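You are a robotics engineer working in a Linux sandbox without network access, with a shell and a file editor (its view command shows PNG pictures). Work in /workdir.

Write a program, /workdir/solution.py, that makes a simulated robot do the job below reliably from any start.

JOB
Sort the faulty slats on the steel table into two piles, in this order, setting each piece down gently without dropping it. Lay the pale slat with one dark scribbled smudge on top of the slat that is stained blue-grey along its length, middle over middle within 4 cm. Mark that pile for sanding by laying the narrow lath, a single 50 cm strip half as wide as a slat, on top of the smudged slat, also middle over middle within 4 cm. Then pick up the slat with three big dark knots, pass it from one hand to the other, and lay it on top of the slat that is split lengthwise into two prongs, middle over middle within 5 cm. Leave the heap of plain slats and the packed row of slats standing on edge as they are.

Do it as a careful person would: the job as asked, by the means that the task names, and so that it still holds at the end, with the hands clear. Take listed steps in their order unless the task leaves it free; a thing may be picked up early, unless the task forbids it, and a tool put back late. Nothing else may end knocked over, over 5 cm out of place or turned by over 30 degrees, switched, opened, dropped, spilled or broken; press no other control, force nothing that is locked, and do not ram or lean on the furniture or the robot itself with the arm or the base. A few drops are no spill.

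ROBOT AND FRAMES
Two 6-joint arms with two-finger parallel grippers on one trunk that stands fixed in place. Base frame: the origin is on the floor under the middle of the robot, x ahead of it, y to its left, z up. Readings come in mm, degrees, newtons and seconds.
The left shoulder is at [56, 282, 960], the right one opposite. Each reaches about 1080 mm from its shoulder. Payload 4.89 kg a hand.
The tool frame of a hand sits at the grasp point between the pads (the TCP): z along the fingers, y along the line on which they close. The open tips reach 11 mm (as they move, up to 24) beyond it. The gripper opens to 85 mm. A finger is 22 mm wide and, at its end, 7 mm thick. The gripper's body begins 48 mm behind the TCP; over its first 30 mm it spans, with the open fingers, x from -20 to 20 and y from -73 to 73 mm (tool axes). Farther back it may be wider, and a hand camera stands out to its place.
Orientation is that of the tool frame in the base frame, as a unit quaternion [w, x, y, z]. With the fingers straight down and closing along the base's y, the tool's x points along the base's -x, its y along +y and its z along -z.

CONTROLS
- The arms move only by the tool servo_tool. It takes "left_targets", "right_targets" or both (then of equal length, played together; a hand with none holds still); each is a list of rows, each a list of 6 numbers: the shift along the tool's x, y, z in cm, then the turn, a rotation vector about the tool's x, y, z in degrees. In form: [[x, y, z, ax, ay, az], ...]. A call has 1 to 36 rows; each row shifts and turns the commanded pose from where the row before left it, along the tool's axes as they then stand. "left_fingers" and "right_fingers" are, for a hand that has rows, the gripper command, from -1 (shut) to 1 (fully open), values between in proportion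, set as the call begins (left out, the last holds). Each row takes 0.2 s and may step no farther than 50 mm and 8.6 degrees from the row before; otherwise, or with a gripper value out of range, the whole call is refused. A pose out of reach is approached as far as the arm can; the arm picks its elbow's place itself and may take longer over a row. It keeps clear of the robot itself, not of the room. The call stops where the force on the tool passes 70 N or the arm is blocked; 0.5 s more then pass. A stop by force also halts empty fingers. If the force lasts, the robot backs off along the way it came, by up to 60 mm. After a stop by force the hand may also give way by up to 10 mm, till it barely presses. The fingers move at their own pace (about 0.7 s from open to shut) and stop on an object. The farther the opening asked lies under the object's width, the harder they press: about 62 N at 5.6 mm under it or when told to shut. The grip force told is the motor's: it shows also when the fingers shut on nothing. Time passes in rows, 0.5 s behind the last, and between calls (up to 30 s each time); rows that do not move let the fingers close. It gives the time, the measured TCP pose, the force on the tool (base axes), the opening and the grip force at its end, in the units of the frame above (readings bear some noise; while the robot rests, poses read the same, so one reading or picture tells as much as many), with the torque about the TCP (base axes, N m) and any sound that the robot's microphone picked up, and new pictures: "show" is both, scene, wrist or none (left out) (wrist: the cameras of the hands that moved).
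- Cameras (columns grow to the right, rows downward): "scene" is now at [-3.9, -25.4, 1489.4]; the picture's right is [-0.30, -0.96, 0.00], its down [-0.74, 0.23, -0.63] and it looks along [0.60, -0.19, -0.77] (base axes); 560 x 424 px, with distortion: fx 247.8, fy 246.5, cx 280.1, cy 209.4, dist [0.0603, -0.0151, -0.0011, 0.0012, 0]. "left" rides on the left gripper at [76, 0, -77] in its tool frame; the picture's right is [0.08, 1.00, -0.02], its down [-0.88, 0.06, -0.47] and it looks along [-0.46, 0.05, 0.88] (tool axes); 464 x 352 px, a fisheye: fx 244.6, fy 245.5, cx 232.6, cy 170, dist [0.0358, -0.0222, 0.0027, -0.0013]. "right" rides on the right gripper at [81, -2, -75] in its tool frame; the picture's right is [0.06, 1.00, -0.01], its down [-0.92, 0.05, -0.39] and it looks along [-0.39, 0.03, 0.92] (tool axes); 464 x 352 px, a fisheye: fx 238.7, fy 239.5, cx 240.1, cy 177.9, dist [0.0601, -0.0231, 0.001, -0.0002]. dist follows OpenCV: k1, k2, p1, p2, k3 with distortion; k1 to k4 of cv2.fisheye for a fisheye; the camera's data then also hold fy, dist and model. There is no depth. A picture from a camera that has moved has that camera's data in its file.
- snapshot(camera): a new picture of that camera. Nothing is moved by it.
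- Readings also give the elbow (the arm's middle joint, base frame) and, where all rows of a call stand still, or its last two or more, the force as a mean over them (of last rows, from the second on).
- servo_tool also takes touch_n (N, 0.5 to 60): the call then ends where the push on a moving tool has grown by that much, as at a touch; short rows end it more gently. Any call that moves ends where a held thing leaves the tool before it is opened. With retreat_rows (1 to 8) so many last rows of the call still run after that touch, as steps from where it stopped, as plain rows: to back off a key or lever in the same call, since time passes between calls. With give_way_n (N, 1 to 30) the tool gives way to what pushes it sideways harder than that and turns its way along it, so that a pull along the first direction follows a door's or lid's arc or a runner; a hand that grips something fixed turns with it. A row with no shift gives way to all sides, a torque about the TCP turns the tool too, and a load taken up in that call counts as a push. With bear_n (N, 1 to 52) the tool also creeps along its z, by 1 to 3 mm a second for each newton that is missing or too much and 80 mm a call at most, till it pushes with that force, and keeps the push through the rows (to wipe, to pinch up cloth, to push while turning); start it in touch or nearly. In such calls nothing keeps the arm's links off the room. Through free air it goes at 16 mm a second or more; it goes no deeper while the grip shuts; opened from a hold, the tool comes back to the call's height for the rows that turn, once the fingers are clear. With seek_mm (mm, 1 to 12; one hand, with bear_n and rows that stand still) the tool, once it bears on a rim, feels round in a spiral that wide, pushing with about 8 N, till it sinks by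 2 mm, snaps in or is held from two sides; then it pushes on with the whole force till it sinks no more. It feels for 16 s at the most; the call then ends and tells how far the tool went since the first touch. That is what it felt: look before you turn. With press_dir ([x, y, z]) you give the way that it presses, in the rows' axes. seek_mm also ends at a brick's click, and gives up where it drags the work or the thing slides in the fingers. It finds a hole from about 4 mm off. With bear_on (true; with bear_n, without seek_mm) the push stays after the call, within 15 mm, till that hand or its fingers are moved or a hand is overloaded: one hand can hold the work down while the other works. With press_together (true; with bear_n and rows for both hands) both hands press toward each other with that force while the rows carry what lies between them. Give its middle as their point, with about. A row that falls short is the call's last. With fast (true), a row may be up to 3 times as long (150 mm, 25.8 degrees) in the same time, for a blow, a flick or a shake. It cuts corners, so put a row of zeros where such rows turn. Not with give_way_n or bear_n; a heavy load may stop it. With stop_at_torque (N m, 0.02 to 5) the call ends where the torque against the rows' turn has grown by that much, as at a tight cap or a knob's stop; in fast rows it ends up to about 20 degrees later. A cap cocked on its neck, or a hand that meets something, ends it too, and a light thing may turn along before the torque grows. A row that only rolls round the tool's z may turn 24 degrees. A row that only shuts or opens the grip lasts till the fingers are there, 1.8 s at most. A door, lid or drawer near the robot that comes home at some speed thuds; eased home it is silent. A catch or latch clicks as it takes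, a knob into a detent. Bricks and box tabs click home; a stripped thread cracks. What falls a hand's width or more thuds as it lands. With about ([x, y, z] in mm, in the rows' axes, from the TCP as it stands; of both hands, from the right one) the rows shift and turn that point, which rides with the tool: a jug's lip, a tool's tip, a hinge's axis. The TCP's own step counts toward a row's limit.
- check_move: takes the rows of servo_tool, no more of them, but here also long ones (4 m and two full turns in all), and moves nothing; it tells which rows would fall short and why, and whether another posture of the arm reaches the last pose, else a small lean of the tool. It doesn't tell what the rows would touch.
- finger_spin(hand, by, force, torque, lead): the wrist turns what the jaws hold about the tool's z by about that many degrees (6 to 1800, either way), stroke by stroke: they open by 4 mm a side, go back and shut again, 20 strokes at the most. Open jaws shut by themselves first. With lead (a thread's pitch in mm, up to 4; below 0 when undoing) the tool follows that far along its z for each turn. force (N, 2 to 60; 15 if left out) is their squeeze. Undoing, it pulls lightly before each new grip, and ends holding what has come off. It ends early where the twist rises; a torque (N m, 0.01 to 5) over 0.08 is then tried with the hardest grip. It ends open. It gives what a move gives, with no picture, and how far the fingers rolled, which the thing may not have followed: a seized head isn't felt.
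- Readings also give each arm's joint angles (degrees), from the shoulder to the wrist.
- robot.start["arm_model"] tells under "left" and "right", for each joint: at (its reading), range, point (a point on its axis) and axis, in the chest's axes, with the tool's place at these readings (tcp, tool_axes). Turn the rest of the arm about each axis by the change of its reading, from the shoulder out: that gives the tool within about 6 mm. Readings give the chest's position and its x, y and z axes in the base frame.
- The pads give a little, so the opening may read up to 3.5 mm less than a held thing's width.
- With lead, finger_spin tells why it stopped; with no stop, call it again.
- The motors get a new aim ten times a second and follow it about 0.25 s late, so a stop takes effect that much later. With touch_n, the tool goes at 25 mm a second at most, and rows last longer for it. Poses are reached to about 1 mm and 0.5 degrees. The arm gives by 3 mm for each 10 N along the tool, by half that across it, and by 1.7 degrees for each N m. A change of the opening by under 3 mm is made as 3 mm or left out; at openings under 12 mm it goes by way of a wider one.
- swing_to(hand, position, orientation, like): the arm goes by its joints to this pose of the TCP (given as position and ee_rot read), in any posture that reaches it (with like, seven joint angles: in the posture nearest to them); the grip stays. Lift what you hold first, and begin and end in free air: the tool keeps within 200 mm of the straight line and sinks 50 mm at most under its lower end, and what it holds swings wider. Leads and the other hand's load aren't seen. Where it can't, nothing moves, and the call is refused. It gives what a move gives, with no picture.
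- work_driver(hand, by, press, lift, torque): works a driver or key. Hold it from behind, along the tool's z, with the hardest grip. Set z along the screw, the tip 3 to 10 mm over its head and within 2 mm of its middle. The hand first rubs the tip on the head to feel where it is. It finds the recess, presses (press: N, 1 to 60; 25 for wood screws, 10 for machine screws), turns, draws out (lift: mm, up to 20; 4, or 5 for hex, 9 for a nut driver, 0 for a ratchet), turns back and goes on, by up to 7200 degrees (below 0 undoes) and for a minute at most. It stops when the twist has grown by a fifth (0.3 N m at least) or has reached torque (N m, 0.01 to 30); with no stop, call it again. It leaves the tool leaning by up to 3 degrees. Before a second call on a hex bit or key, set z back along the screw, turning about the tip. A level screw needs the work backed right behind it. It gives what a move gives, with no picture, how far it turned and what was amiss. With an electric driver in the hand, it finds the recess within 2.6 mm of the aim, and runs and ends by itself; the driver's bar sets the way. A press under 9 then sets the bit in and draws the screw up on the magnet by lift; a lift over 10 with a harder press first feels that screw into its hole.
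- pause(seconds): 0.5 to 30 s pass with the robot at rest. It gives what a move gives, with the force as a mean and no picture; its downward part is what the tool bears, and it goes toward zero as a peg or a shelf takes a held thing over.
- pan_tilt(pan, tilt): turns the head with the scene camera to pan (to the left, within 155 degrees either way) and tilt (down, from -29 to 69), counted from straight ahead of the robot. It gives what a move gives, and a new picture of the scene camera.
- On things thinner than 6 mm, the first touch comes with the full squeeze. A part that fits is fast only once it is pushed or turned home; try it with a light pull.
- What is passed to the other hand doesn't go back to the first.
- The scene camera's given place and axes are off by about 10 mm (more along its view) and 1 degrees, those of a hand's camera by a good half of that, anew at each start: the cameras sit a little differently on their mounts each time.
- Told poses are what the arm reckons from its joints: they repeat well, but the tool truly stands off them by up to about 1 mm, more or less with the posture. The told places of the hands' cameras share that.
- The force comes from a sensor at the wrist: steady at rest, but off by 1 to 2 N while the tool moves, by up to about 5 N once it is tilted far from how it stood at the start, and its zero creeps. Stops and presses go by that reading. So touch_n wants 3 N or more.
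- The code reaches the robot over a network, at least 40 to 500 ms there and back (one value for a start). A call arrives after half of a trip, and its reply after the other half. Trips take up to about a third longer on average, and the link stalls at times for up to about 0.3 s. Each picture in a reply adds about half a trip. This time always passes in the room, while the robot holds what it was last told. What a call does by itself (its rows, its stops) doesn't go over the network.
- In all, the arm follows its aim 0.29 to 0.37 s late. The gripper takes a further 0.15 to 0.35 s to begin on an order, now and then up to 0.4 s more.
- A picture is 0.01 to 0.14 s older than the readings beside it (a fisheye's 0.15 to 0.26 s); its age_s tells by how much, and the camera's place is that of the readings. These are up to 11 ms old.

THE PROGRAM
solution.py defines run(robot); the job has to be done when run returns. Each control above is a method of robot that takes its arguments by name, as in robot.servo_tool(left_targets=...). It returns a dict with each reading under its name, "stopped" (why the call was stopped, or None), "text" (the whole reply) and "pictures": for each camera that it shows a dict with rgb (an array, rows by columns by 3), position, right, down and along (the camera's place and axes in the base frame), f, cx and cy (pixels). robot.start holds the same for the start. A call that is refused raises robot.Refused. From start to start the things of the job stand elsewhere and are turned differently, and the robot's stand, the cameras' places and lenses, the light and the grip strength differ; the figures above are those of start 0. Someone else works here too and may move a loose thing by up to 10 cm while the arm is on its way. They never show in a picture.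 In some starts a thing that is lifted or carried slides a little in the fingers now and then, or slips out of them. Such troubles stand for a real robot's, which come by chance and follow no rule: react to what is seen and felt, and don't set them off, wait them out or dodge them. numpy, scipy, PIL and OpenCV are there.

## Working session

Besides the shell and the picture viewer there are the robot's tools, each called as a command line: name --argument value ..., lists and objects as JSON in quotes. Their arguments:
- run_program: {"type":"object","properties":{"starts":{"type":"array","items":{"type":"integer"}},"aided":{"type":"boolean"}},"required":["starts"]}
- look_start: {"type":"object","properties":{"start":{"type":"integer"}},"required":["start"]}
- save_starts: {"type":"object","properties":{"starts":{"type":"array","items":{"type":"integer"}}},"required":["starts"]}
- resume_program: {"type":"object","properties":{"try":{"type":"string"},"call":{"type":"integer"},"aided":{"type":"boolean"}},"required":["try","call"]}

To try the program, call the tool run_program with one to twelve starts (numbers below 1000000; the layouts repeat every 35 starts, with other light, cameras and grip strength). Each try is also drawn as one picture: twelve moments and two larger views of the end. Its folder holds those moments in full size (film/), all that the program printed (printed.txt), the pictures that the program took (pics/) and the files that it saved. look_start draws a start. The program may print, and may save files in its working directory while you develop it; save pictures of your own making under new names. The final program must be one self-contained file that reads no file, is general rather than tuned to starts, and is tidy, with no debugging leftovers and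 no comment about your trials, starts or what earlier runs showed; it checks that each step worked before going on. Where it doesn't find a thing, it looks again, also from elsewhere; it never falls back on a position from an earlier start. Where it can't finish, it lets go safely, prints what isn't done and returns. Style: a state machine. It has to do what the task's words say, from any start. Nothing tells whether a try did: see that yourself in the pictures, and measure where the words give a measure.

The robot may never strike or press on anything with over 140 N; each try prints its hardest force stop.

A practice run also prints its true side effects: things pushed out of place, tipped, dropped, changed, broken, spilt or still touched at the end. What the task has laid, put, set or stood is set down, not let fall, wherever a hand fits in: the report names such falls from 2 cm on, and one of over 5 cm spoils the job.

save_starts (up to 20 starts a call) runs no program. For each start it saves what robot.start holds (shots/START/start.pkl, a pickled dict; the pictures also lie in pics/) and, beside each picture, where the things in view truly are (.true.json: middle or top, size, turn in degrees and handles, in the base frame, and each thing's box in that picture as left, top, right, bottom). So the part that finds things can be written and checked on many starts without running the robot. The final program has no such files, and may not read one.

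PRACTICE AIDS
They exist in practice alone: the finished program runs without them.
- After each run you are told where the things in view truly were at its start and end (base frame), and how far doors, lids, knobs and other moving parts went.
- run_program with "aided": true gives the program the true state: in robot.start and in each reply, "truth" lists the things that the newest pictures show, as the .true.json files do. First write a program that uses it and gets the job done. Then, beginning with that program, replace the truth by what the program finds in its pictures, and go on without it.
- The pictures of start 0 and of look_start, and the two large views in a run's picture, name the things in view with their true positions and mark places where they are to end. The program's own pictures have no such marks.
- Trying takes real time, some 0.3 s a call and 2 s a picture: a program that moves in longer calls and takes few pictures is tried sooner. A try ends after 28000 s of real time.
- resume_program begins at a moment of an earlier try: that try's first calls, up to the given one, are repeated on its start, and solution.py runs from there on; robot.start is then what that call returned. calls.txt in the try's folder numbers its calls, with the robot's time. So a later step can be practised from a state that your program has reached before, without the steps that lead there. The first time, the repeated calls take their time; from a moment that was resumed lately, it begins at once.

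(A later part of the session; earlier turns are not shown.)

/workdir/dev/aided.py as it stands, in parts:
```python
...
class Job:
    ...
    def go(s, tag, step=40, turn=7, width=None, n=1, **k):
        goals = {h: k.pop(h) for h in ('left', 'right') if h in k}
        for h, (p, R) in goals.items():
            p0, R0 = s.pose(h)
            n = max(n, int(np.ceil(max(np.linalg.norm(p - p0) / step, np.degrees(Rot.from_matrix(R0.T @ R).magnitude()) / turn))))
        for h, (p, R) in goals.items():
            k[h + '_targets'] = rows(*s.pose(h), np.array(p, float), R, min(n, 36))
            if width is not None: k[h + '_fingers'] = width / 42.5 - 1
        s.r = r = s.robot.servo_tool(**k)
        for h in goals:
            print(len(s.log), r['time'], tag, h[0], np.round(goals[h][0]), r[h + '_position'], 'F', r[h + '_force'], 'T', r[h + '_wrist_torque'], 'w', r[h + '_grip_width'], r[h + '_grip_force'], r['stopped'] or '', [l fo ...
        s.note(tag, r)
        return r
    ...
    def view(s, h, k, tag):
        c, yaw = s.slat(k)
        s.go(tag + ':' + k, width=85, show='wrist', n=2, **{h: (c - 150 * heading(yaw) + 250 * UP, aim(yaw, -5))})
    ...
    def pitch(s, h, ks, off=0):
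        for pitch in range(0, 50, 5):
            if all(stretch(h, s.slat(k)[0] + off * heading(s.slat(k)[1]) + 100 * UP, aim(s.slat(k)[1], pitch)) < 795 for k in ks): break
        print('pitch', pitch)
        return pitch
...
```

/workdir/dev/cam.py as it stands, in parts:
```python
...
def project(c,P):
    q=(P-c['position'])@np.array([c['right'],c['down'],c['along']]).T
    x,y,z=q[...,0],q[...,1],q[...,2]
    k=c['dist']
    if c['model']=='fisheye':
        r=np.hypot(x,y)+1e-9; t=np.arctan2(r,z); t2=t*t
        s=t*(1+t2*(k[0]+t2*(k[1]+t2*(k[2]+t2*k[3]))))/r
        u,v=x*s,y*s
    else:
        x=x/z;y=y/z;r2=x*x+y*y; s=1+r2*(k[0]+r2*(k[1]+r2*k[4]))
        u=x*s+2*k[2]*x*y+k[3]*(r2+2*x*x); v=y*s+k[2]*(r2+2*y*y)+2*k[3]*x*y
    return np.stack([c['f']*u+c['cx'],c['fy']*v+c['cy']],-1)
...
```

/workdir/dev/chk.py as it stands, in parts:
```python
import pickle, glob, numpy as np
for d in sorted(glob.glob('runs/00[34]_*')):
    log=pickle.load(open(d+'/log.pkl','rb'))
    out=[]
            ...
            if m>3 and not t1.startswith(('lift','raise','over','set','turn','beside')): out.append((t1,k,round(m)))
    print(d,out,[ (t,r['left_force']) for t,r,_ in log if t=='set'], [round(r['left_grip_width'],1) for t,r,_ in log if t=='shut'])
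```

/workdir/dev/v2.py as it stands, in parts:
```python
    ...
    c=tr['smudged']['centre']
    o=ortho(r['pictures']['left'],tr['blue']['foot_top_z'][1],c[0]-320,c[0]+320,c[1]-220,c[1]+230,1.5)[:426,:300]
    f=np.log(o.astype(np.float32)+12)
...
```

View /workdir/dev/a.png

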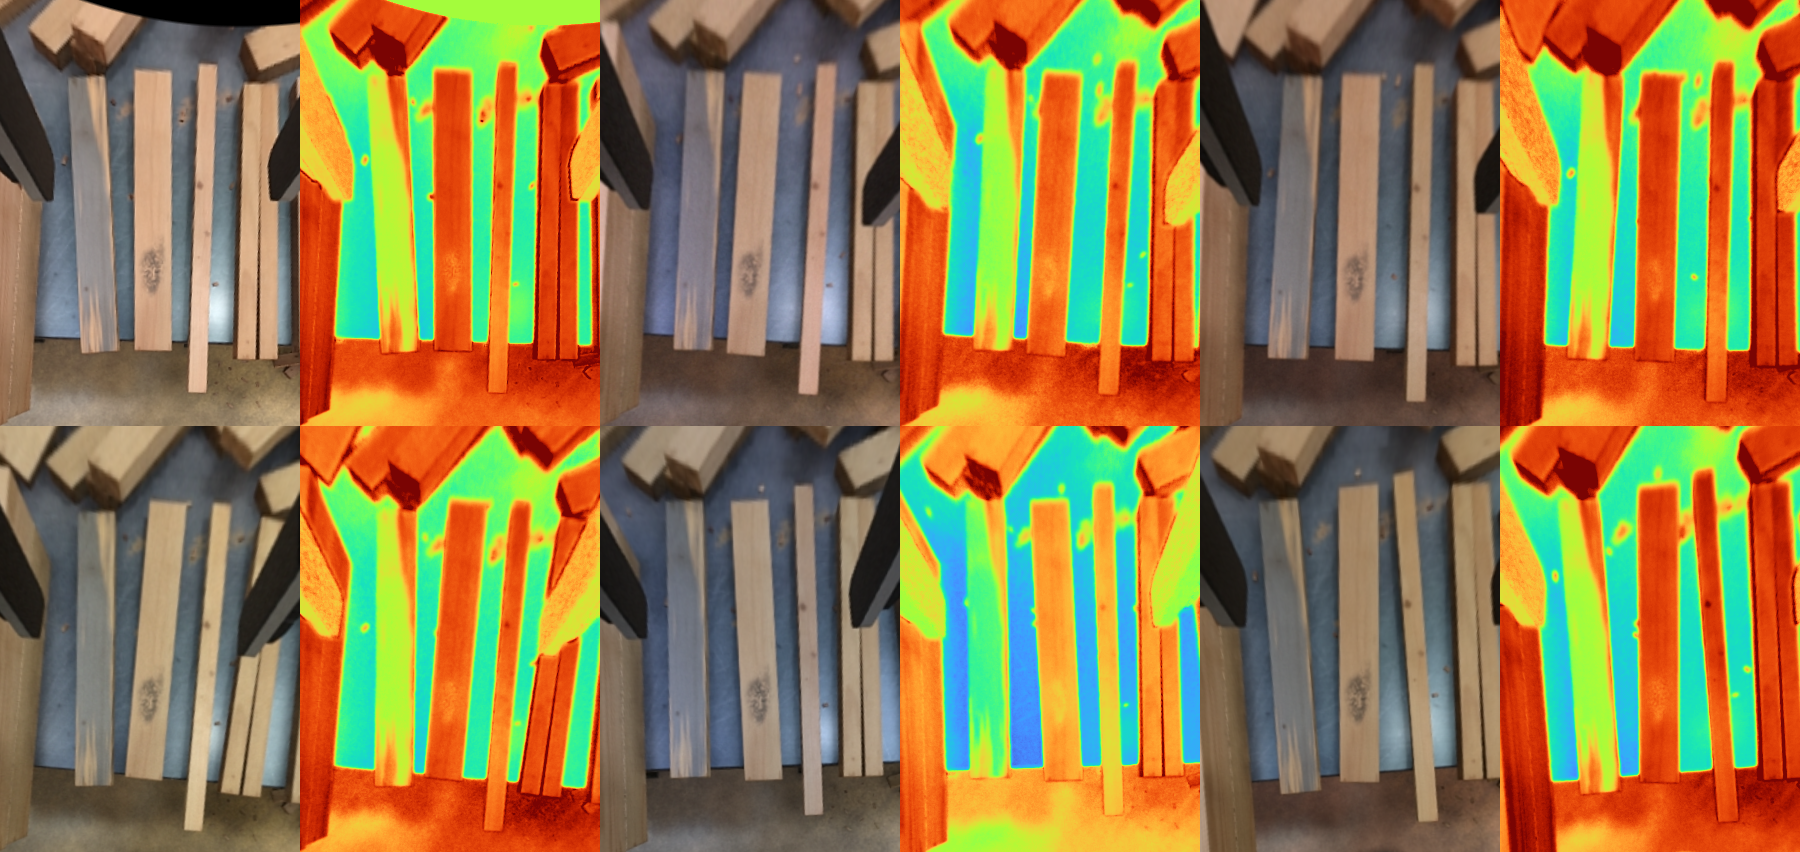

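```bash
cd /workdir && cat > dev/p1_geom.py <<'E'
"""Sort the faulty slats on the steel table into two piles.

The hand cameras find the slats and tell them apart by their faults, heights
are felt by touch, and a state machine (Sorter) checks each step before it
goes on. Lengths are in mm and angles in degrees, in the robot's base frame.
"""
from dataclasses import dataclass, replace
from enum import Enum, auto
from itertools import product

import cv2
import numpy as np
from scipy import ndimage
from scipy.spatial.transform import Rotation

UP = np.array([0.0, 0.0, 1.0])
HANDS = ("left", "right")
SIDE = {"left": 1, "right": -1}
OTHER = {"left": "right", "right": "left"}
WIDE_OPEN = 85.0

# Usual length, width and thickness; the pictures give the true ones.
SLAT_SIZE = (420.0, 57.0, 20.0)
LATH_SIZE = (500.0, 28.0, 19.0)


# ------------------------------------------------------------------ geometry

def heading(yaw):
    """The level unit vector that points along this yaw."""
    return np.array([np.cos(np.radians(yaw)), np.sin(np.radians(yaw)), 0.0])


def fold(angle):
    """The angle of a line, brought into -90 to 90 degrees."""
    return (angle + 90.0) % 180.0 - 90.0


def at_height(point, z):
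    return np.array([point[0], point[1], z])


def tool_axes(yaw, pitch):
    """Fingers down and closing across yaw, their tips leaning ahead by pitch."""
    turn = Rotation.from_euler("ZY", [yaw, -pitch], degrees=True).as_matrix()
    return turn @ np.diag([-1.0, 1.0, -1.0])


def finger_reach(opening):
    """How far the tips, which swing on links, stand beyond the TCP."""
    link = 57.0
    return np.sqrt(link ** 2 - (opening / 2 - 5.3) ** 2) - 32.2


def tip_depth(opening, pitch):
    """How far the lowest corner of the fingers lies under the TCP."""
    lean = np.radians(pitch)
    return finger_reach(opening) * np.cos(lean) + 11.0 * abs(np.sin(lean))


def gripper_parts(opening):
    """Corners of convex parts that enclose the gripper, in the tool's frame."""
    inner, tip = opening / 2, finger_reach(opening)
    pad = [(12, inner, tip), (12, inner + 9, tip), (12, inner, tip - 42), (12, inner + 16, tip - 42)]
    link = [(16, inner + 4, tip - 42), (16, inner + 32, tip - 42), (20, 74, -78), (20, 10, -78)]
    parts = [[(a * x, side * y, z) for x, y, z in part for a in (-1, 1)]
             for part in (pad, link) for side in (-1, 1)]
    parts.append(list(product((-30, 30), (-30, 30), (-66, -78))))
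    return [np.array(part, float) for part in parts]


@dataclass(frozen=True)
class Slat:
    """A level slat; x, y and top give the middle of its upper face."""
    x: float
    y: float
    top: float
    yaw: float
    length: float
    width: float
    thick: float

    @property
    def middle(self):
        return np.array([self.x, self.y, self.top])

    def point(self, along, across=0.0, up=0.0):
        """Base-frame points for places given in the slat's own frame."""
        local = np.stack(np.broadcast_arrays(along, across, up), axis=-1)
        return self.middle + local @ np.array([heading(self.yaw), heading(self.yaw + 90), UP])

    def local(self, points):
        """Along and across coordinates of base-frame points."""
        offset = points - self.middle
        return offset @ heading(self.yaw), offset @ heading(self.yaw + 90)

    def shifted(self, along=0.0, across=0.0, turn=0.0):
        x, y, _ = self.point(along, across)
        return replace(self, x=x, y=y, yaw=fold(self.yaw + turn))

    def corners(self, margin=0.0):
        a, b = self.length / 2 + margin, self.width / 2 + margin
        return np.array([self.point(*p) for p in product((-a, a), (-b, b), (0, -self.thick))])

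    def distance(self, points):
        """Level distance of points from the slat's outline, below 0 inside it."""
        along, across = self.local(points)
        return np.maximum(abs(along) - self.length / 2, abs(across) - self.width / 2)

    def gap(self, other):
        """Level distance between the two middles."""
        return float(np.hypot(self.x - other.x, self.y - other.y))


E
cat > dev/p2_vision.py <<'E'
# -------------------------------------------------------------------- vision

class View:
    """A hand camera's picture, to be sampled at points of the base frame."""

    def __init__(self, picture, position, axes, opening, mount_error=0.0):
        self.picture = picture
        self.position, self.axes = position, axes
        self.eye = np.asarray(picture["position"], float) + mount_error * axes[:, 1]
        self.frame = np.array([picture["right"], picture["down"], picture["along"]], float)
        rgb = np.asarray(picture["rgb"], np.float32)
        self.colour = np.log(cv2.GaussianBlur(rgb, (0, 0), 0.7) + 12)
        rows, columns = np.indices(rgb.shape[:2])
        off_axis = np.hypot(columns - picture["cx"], rows - picture["cy"]) / picture["f"]
        self.clear = (off_axis < 1.02).astype(np.uint8)
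        for part in gripper_parts(opening):
            self.hide(position + part @ axes.T, border=7)

    def project(self, points):
        """Pixels of base-frame points in the fisheye picture."""
        camera = self.picture
        x, y, z = np.moveaxis((points - self.eye) @ self.frame.T, -1, 0)
        radius = np.hypot(x, y) + 1e-9
        angle = np.minimum(np.arctan2(radius, z), 1.4)
        scale = angle * np.polyval([*camera["dist"][3::-1], 1.0], angle ** 2) / radius
        pixels = [camera["cx"] + camera["f"] * x * scale, camera["cy"] + camera["fy"] * y * scale]
        return np.stack(pixels, axis=-1).astype(np.float32)

    def hide(self, corners, border=1):
        """Ignore the part of the picture that a convex body covers."""
        share = np.linspace(0, 1, 24)[:, None]
        for a, b, c in combinations(corners, 3):
            rim = np.vstack([a + (b - a) * share, b + (c - b) * share, c + (a - c) * share])
            outline = [self.project(rim).round().astype(np.int32)]
            cv2.fillPoly(self.clear, outline, 0)
            cv2.polylines(self.clear, outline, True, 0, 2 * border)

    def sample(self, points):
        """Log colours on a grid of points, and which of them are in sight."""
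        pixels = self.project(points)
        colour = cv2.remap(self.colour, pixels, None, cv2.INTER_LINEAR, borderMode=cv2.BORDER_REPLICATE)
        return colour, cv2.remap(self.clear, pixels, None, cv2.INTER_NEAREST) > 0

    def strip(self, slat, along, across):
        """The picture laid out in the plane of a slat's upper face."""
        return self.sample(slat.point(along[:, None], across[None, :]))

    def outline(self, slat, side, across=0.0):
        """Where a long side meets the background in such a strip, side face included."""
        edge = across + side * slat.width / 2
        beyond = np.maximum(side * (slat.local(self.eye)[1] - edge), 0.0)
        return edge + side * beyond * slat.thick / (self.eye[2] - slat.top + slat.thick)


def warmth(colour):
    """Red over blue: low on steel, middling on blue stain, high on wood."""
    return colour[..., 0] - colour[..., 2]


def rise(values, seen, reach, axis):
    """The change of values over twice reach samples, and where it is in sight."""
    change = np.roll(values, -reach, axis) - np.roll(values, reach, axis)
    return change, ndimage.minimum_filter1d(seen, 2 * reach + 1, axis, mode="constant")


def support(change, seen, full):
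    """Votes for an edge: 1 where it shows, below 0 where it lacks, 0 if hidden."""
    return np.where(seen, np.clip(2 * change / full - 0.7, -0.7, 1.0), 0.0).astype(np.float32)


def search(view, guess, along_range, across_range, turns, least=150.0):
    """Places round a guess where the outline of such a slat shows, best first.

    Returns (score, slat) pairs; the score is about the length of outline seen.
    """
    du, dv = 4.0, 2.0
    half = int(round(guess.length / 2 / du))
    rows = half + int(along_range / du) + 3
    columns = int((across_range + guess.width / 2 + 30) / dv)
    along, across = np.arange(-rows, rows + 1) * du, np.arange(-columns, columns + 1) * dv
    middles_u = np.flatnonzero(abs(along) <= along_range)
    middles_v = np.flatnonzero(abs(across) <= across_range)
    scores = np.zeros((len(turns), len(middles_u), len(middles_v)), np.float32)
    for score, turn in zip(scores, turns):
        frame = replace(guess, yaw=guess.yaw + turn)
        colour, seen = view.strip(frame, along, across)
        sides, sides_seen = rise(ndimage.uniform_filter1d(warmth(colour), 3, 0), seen, 2, 1)
        ends, ends_seen = rise(colour[..., 0], seen, 2, 0)
        for side in (-1, 1):
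            votes = support(-side * sides, sides_seen, 0.12) + 0.3 * support(-side * sides, sides_seen, 0.8)
            line = ndimage.uniform_filter1d(votes, 2 * half + 1, 0) * guess.length
            column = np.round(view.outline(frame, side, across[middles_v]) / dv).astype(int) + columns
            score += line[np.ix_(middles_u, np.clip(column, 0, 2 * columns))]
            votes = support(-side * ends, ends_seen, 0.3)
            line = ndimage.uniform_filter1d(votes, int(guess.width / dv), 1) * guess.width
            score += line[np.ix_(middles_u + side * half, middles_v)]
    peaks = np.argwhere((scores == ndimage.maximum_filter(scores, (5, 15, 7))) & (scores > least))
    found = []
    for t, u, v in sorted(peaks, key=lambda peak: -scores[tuple(peak)]):
        slat = replace(guess, yaw=guess.yaw + turns[t]).shifted(along[middles_u[u]], across[middles_v[v]])
        if all(other.distance(slat.middle) > 0 for _, other in found):
            found.append((float(scores[t, u, v]), slat))
    return found


def fit_sides(view, slat):
    """The slat fitted to both long edges in the picture, or None if one lacks."""
    along = np.arange(-slat.length / 2 + 10, slat.length / 2 - 10, 4.0)
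    offsets = np.arange(-11.0, 11.1, 0.5)
    lines = []
    for side in (-1, 1):
        colour, seen = view.strip(slat, along, view.outline(slat, side) + offsets)
        slope = -side * ndimage.gaussian_filter(warmth(colour), (1, 3), order=(0, 1), mode="nearest")
        good = seen[:, 10:-10].all(axis=1) & (slope.max(axis=1) > 0.004)
        if good.sum() < 20:
            return None
        u, v = along[good], offsets[slope.argmax(axis=1)][good]
        miss = v - np.median(v)
        for _ in range(8):
            line = np.polyfit(u, v, 1, w=1 / np.hypot(1.0, miss))
            miss = v - np.polyval(line, u)
        if (abs(miss) < 2.5).sum() < 20:
            return None
        lines.append((*line, u.mean()))
    (slope_a, shift_a, mean_a), (slope_b, shift_b, mean_b) = lines
    wider = shift_b - shift_a + (slope_b - slope_a) * (mean_a + mean_b) / 2
    moved = slat.shifted(0.0, (shift_a + shift_b) / 2, np.degrees((slope_a + slope_b) / 2))
    return replace(moved, width=slat.width + wider)


E
sed -i 's/from itertools import product/from itertools import combinations, product/' dev/p1_geom.py
cat > dev/common.py <<'E'
import pickle, glob, sys, time
exec(open('/workdir/dev/p1_geom.py').read()); exec(open('/workdir/dev/p2_vision.py').read())
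def mkview(r,h,err=0.0):
    q=r[h+'_ee_rot']; R=Rotation.from_quat([q[1],q[2],q[3],q[0]]).as_matrix()
    return View(r['pictures'][h],np.array(r[h+'_position'],float),R,r[h+'_grip_width'],err)
def true(t):
    sz=LATH_SIZE if t['size'][1]<40 else SLAT_SIZE
    return Slat(t['centre'][0],t['centre'][1],t['centre'][2]+t['size'][2]/2,fold(t['yaw']),*sz)
def draw(v,slats,txt=''):
    im=v.picture['rgb'][:,:,::-1].copy()
    im[v.clear==0]=(im[v.clear==0]*0.6+[0,0,90]).astype(np.uint8)
    for s in slats:
        t=np.linspace(-1,1,30); a,b=s.length/2,s.width/2
        P=np.vstack([s.point(t*a,b),s.point(a,-t*b),s.point(-t*a,-b),s.point(-a,t*b)])
        cv2.polylines(im,[(v.project(P)*8).astype(np.int32)],True,(0,255,0),1,cv2.LINE_AA,3)
    cv2.putText(im,txt,(5,20),0,0.55,(0,255,255))
    return im
def sheet(ims,n=4,f='dev/a.png'):
    while len(ims)%n: ims.append(ims[0]*0)
    cv2.imwrite('/workdir/'+f,np.vstack([np.hstack(ims[i*n:i*n+n]) for i in range(len(ims)//n)]))
def logs(pat='runs/00[34]_*'):
    for d in sorted(glob.glob('/workdir/'+pat)):
        yield d.split('/')[-1],pickle.load(open(d+'/log.pkl','rb'))
E
cat > dev/t1.py <<'E'
from common import *
ims=[]
for d,log in logs():
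    out=[]
    for t,r,tr in log:
        if t.startswith(('view','base','hover')):
            k=t.split(':')[1]; h=list(r['pictures'])[0]; v=mkview(r,h); T=true(tr[k])
            t0=time.time(); f=search(v,T,110,30,np.arange(-12,13,1.5)); dt=time.time()-t0
            s=fit_sides(v,f[0][1])
            a,b=T.local(s.middle)
            out.append(f'{t[0]}{k[:2]} {f[0][0]:.0f} {a:.0f} {b:.1f} {s.yaw-T.yaw:.1f} w{s.width:.0f}')
            if d.endswith('start3'): ims.append(draw(v,[s],t))
    print(d[4:],' | '.join(out))
print(dt)
sheet(ims)
E
cd dev && python3 t1.py
```

```text
start0 bbl 914 4 2.9 0.3 w59 | vsm 1073 8 4.2 -0.1 w59 | hsm 827 8 3.8 -0.1 w56 | bsm 1033 8 3.2 -0.3 w59 | vla 910 8 -0.4 -0.4 w31 | hla 879 20 2.7 -0.4 w29 | bsp 1018 8 -4.6 -1.0 w59 | vkn 1040 8 -3.8 0.3 w58 | hkn 804 -8 -3.4 0.4 w55
start1 bbl 943 12 0.2 -0.0 w58 | vsm 1054 8 1.7 0.1 w58 | hsm 855 20 1.6 0.2 w58 | bsm 1002 12 2.1 0.7 w58 | vla 924 8 3.5 0.2 w30 | hla 880 16 1.3 0.2 w29 | bsp 1035 12 0.2 -1.7 w60 | vkn 1072 8 0.4 0.1 w59 | hkn 863 12 4.3 0.1 w59
start10 bbl 861 20 -4.7 0.1 w61 | vsm 936 16 -7.2 0.2 w62 | hsm 694 16 -4.4 0.1 w64 | bsm 952 12 -3.9 0.0 w62 | vla 1008 36 -3.4 0.3 w33 | hla 908 -12 -3.3 0.2 w32 | bsp 1026 -4 5.8 -0.8 w59 | vkn 920 -12 7.8 0.3 w57 | hkn 850 -8 7.1 0.4 w54
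start11 bbl 894 -8 -8.2 -0.3 w60 | vsm 1009 -4 -6.6 -0.5 w60 | hsm 855 24 -7.8 -0.5 w62 | bsm 1019 -4 -6.9 -0.5 w61 | vla 946 -8 -6.7 -0.4 w32 | hla 929 8 -6.9 -0.3 w31 | bsp 1067 12 7.2 -1.0 w59 | vkn 1055 12 8.4 0.7 w58 | hkn 859 16 9.0 0.7 w58
start12 bbl 919 -0 -3.9 -0.1 w59 | vsm 1098 0 -5.8 -0.1 w60 | hsm 898 12 -3.5 -0.1 w58 | bsm 1051 -0 -3.9 0.3 w60 | vla 1018 -4 -3.8 -0.3 w32 | hla 955 16 -3.7 -0.3 w30 | bsp 1041 4 5.4 -0.3 w59 | vkn 1048 4 8.6 -0.2 w57 | hkn 783 -12 5.6 0.0 w55
start2 bbl 906 -4 0.6 0.2 w60 | vsm 1055 -4 0.0 0.5 w61 | hsm 855 20 0.1 0.5 w61 | bsm 1016 -4 0.7 0.4 w61 | vla 907 64 2.7 0.5 w32 | hla 958 16 1.8 0.4 w31 | bsp 976 4 -6.8 -0.7 w60 | vkn 998 4 -6.6 -0.3 w59 | hkn 859 -4 -4.5 -0.4 w56
start3 bbl 919 4 2.0 0.3 w59 | vsm 1008 4 0.1 0.5 w59 | hsm 876 4 2.1 0.5 w58 | bsm 1001 0 3.7 0.4 w60 | vla 922 4 3.6 0.5 w32 | hla 948 16 2.7 0.5 w30 | bsp 1032 12 -1.9 -0.5 w61 | vkn 1076 12 0.5 0.7 w60 | hkn 927 32 -0.5 0.7 w60
start4 bbl 912 -8 0.6 -0.3 w60 | vsm 1002 -4 -5.5 0.6 w61 | hsm 773 4 -3.2 0.6 w60 | bsm 1003 -4 -1.4 0.5 w61 | vla 933 -4 -5.0 0.3 w32 | hla 842 -20 -3.3 0.4 w31 | bsp 1007 -4 0.7 -0.5 w60 | vkn 1051 -8 2.9 0.7 w59 | hkn 724 -28 3.5 0.7 w54
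start5 bbl 820 8 -7.8 0.2 w57 | vsm 949 -12 -10.5 0.9 w57 | hsm 738 -24 -7.7 0.8 w51 | bsm 893 4 -6.8 0.4 w57 | vla 866 8 -10.2 0.2 w30 | hla 810 -20 -7.6 0.0 w26 | bsp 1051 0 0.9 -1.3 w61 | vkn 989 -0 1.3 -0.1 w59 | hkn 793 -12 3.9 -0.3 w58
start6 bbl 877 4 -1.3 -0.7 w58 | vsm 1044 -0 -2.8 -0.1 w59 | hsm 842 8 -0.5 -0.1 w56 | bsm 926 -8 -0.9 0.1 w59 | vla 887 4 -2.3 -0.1 w31 | hla 890 -4 0.7 -0.1 w28 | bsp 1031 0 1.6 -1.0 w61 | vkn 1042 -0 2.1 0.4 w59 | hkn 844 4 3.8 0.7 w59
start7 bbl 881 0 4.0 0.4 w59 | vsm 978 -0 4.5 0.5 w60 | hsm 848 8 3.9 0.5 w58 | bsm 981 0 5.8 0.5 w60 | vla 892 0 4.9 0.5 w33 | hla 931 4 4.9 0.5 w30 | bsp 989 -0 -3.7 -1.0 w61 | vkn 1043 -0 -1.4 -0.5 w60 | hkn 797 0 0.8 -0.7 w60
start8 bbl 940 4 -3.9 -0.0 w58 | vsm 1045 4 -3.8 -0.1 w58 | hsm 861 12 -3.7 -0.1 w57 | bsm 1036 -8 -3.7 0.0 w59 | vla 946 4 -4.8 -0.3 w30 | hla 905 8 -3.6 -0.3 w29 | bsp 1004 8 -5.0 -1.2 w61 | vkn 1061 8 -2.2 -0.2 w60 | hkn 838 24 -2.2 -0.3 w61
start9 bbl 915 8 1.0 -0.2 w58 | vsm 1051 8 -1.2 -0.6 w59 | hsm 746 -12 1.0 -0.6 w57 | bsm 1057 8 0.6 -0.2 w59 | vla 976 8 1.0 0.2 w31 | hla 865 -28 2.4 0.2 w29 | bsp 924 -0 -6.9 -0.8 w58 | vkn 857 -0 -6.2 -0.1 w57 | hkn 841 -12 -3.6 -0.1 w53
0.017043113708496094
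```

View /workdir/dev/a.png

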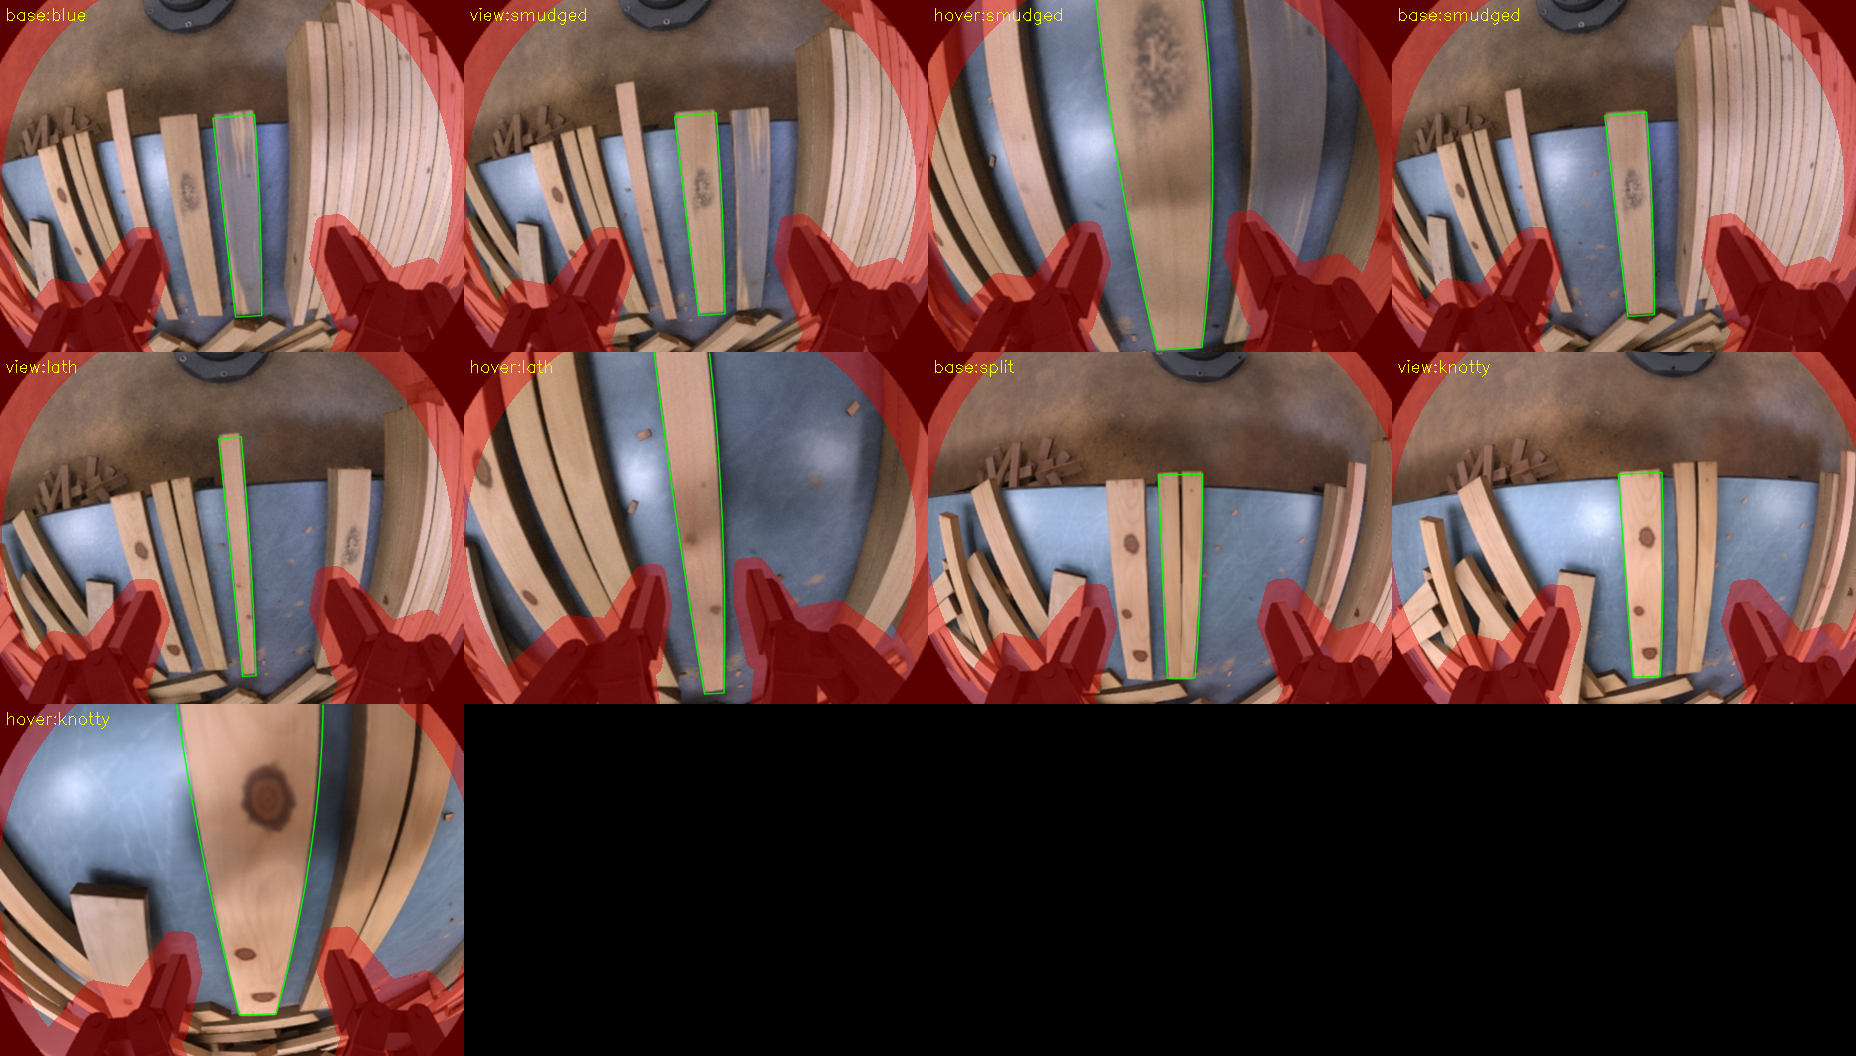

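```bash
cd /workdir && python3 - <<'E'
s=open('dev/p2_vision.py').read()
s=s.replace('''    def __init__(self, picture, position, axes, opening, mount_error=0.0):
        self.picture = picture
        self.position, self.axes = position, axes
        self.eye = np.asarray(picture["position"], float) + mount_error * axes[:, 1]
''','''    def __init__(self, picture, position, axes, opening, mount_error):
        self.picture = picture
        self.position, self.axes, self.opening = position, axes, opening
        self.eye = np.asarray(picture["position"], float) + axes @ mount_error
''')
s=s.replace('''def warmth(colour):''','''def mount_error(views):
    """How far a camera sits off its told place, judged by the dark fingertips.

    The views are of one hand, all with the same opening. Returns tool axes.
    """
    first = views[0]
    inner, tip = first.opening / 2, finger_reach(first.opening)
    edges = [((-11, inner, tip - 30), (-11, inner, tip - 2), (0, -0.7, 0)),
             ((-9, inner, tip), (9, inner, tip), (0, -0.5, 0.5)),
             ((11, inner + 1, tip), (11, inner + 6, tip), (0.5, 0, 0.5))]
    mirrors = np.array([(1, 1, 1), (1, -1, 1)])
    rim = np.vstack([np.linspace(a, b, 8) * m for a, b, _ in edges for m in mirrors])
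    outward = np.vstack([np.tile(out * m, (8, 1)) for _, _, out in edges for m in mirrors])
    brightness = np.mean([view.colour.mean(axis=2) for view in views], axis=0)

    def seen_at(points):
        pixels = first.project(first.position + points @ first.axes.T)
        return cv2.remap(brightness, pixels, None, cv2.INTER_LINEAR, borderMode=cv2.BORDER_REPLICATE)

    error = np.zeros(3)
    for steps in (np.arange(-14, 15.0), np.linspace(-1.5, 1.5, 13)):
        trials = error + np.array(list(product(steps, repeat=3)))
        points = rim - trials[:, None]
        contrast = seen_at(points + outward) - seen_at(points - outward)
        error = trials[contrast.mean(axis=1).argmax()]
    return error


def warmth(colour):''')
open('dev/p2_vision.py','w').write(s)
s=open('dev/common.py').read()
s=s.replace('err=0.0','err=np.zeros(3)')
s+='''
def calib(log):
    return {h:mount_error([mkview(r,h) for t,r,_ in log if t=='sweep']) for h in HANDS}
'''
open('dev/common.py','w').write(s)
E
cat > dev/t1.py <<'E'
from common import *
ims=[]
for d,log in logs():
    out=[]; E=calib(log)
    for t,r,tr in log:
        if t.startswith(('view','base','hover')):
            k=t.split(':')[1]; h=list(r['pictures'])[0]; v=mkview(r,h,E[h]); T=true(tr[k])
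            f=search(v,T,110,30,np.arange(-12,13,1.5))
            s=fit_sides(v,f[0][1])
            a,b=T.local(s.middle)
            if k!='lath': out.append(f'{t[0]}{k[:2]} {a:.0f} {b:.1f} w{s.width:.0f}')
            if t=='view:smudged' and len(ims)<6:
                im=cv2.resize(v.picture['rgb'][:,:,::-1],None,fx=3,fy=3,interpolation=cv2.INTER_CUBIC)
                for sd in (-1,1):
                    for p in product((-11,11),(sd*v.opening/2,sd*(v.opening/2+7)),(11,-26)):
                        cv2.circle(im,tuple((v.project(v.position+v.axes@p)*3+1).round().astype(int)),2,(0,255,0),-1)
                ims.append(im[520:900,240:1160])
    print(d[4:],E['left'],E['right'],' | '.join(out))
sheet(ims,2)
E
cd dev && python3 t1.py
```

```text
start0 [-0.5  -3.75  0.25] [ 2.25  3.5  -1.25] bbl 8 -0.8 w58 | vsm 8 0.5 w59 | hsm 8 -0.0 w56 | bsm 8 -0.5 w59 | bsp 8 -1.1 w59 | vkn 8 -0.3 w58 | hkn -8 0.0 w55
start1 [ 2.5  -2.25  6.75] [-0.75 -4.   10.5 ] bbl -0 -1.9 w57 | vsm 0 -0.4 w57 | hsm 0 -0.5 w54 | bsm 0 -0.2 w57 | bsp 4 -4.0 w58 | vkn 0 -3.9 w57 | hkn -16 -0.9 w54
start10 [-6.25  3.5  15.5 ] [-5.25 -7.5  -2.5 ] bbl 4 -0.8 w58 | vsm 4 -3.2 w59 | hsm -16 -0.2 w56 | bsm 4 -0.2 w59 | bsp 4 -1.7 w59 | vkn -4 0.3 w58 | hkn 8 -0.3 w56
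start11 [-9.5   6.   13.25] [ 1.5  -8.    1.25] bbl -4 -1.9 w57 | vsm 0 -0.2 w58 | hsm 0 -0.5 w56 | bsm 0 -0.6 w58 | bsp 8 -0.7 w59 | vkn 8 0.3 w58 | hkn 8 0.9 w57
start12 [-8.5   3.75  5.5 ] [ 3.25 -4.5  -0.25] bbl 8 -0.1 w58 | vsm 4 -2.0 w59 | hsm 8 0.4 w56 | bsm 8 -0.2 w59 | bsp -0 1.0 w59 | vkn -0 4.1 w58 | hkn -20 1.2 w54
start2 [-7.75 -0.25 11.5 ] [-0.5  4.5  1. ] bbl -0 0.4 w58 | vsm 4 -0.1 w58 | hsm 4 -0.1 w56 | bsm 0 0.5 w59 | bsp 4 -2.2 w60 | vkn 4 -2.1 w59 | hkn -8 0.1 w56
start3 [-2.75 -2.25  5.25] [2.   1.25 5.  ] bbl 0 -0.2 w58 | vsm 4 -2.2 w58 | hsm -4 -0.2 w56 | bsm -0 1.5 w59 | bsp 12 -0.8 w59 | vkn 12 1.9 w59 | hkn 12 0.3 w57
start4 [-4.75  2.5   8.  ] [-7.   -3.25 -1.25] bbl -4 3.2 w59 | vsm 0 -2.7 w59 | hsm -8 -0.4 w56 | bsm -0 1.3 w60 | bsp 4 -2.5 w60 | vkn 0 -0.3 w59 | hkn -12 0.6 w56
start5 [  3.5    8.5  -12.25] [-2.5  -4.25  7.25] bbl 0 0.2 w59 | vsm 0 -2.4 w59 | hsm -0 0.4 w56 | bsm -8 1.3 w59 | bsp -8 -3.3 w59 | vkn -4 -2.9 w58 | hkn -28 -0.5 w54
start6 [ 1.   -1.25 -2.25] [-6.   -3.    8.75] bbl 4 -2.6 w59 | vsm 0 -4.0 w59 | hsm 12 -1.6 w57 | bsm 4 -2.1 w59 | bsp -0 -1.4 w59 | vkn -0 -0.8 w57 | hkn -8 0.8 w55
start7 [-5.   -3.    4.75] [-5.   -2.25 11.  ] bbl 4 1.0 w58 | vsm 4 1.4 w59 | hsm 4 0.7 w55 | bsm 4 2.7 w59 | bsp -0 -5.9 w58 | vkn 4 -3.7 w57 | hkn -20 -1.6 w55
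start8 [-1.25  2.75  3.  ] [-1.25  3.   11.25] bbl -0 -1.2 w57 | vsm -0 -1.0 w58 | hsm 8 -1.0 w56 | bsm -8 -0.9 w58 | bsp 4 -1.9 w59 | vkn 4 0.9 w58 | hkn -8 1.4 w56
start9 [ 1.5  -1.25  2.  ] [ 4.  5. -9.] bbl 8 -0.2 w58 | vsm 4 -2.4 w58 | hsm -16 -0.2 w56 | bsm 8 -0.6 w58 | bsp 8 -2.3 w60 | vkn 8 -1.4 w59 | hkn 8 1.0 w56
```

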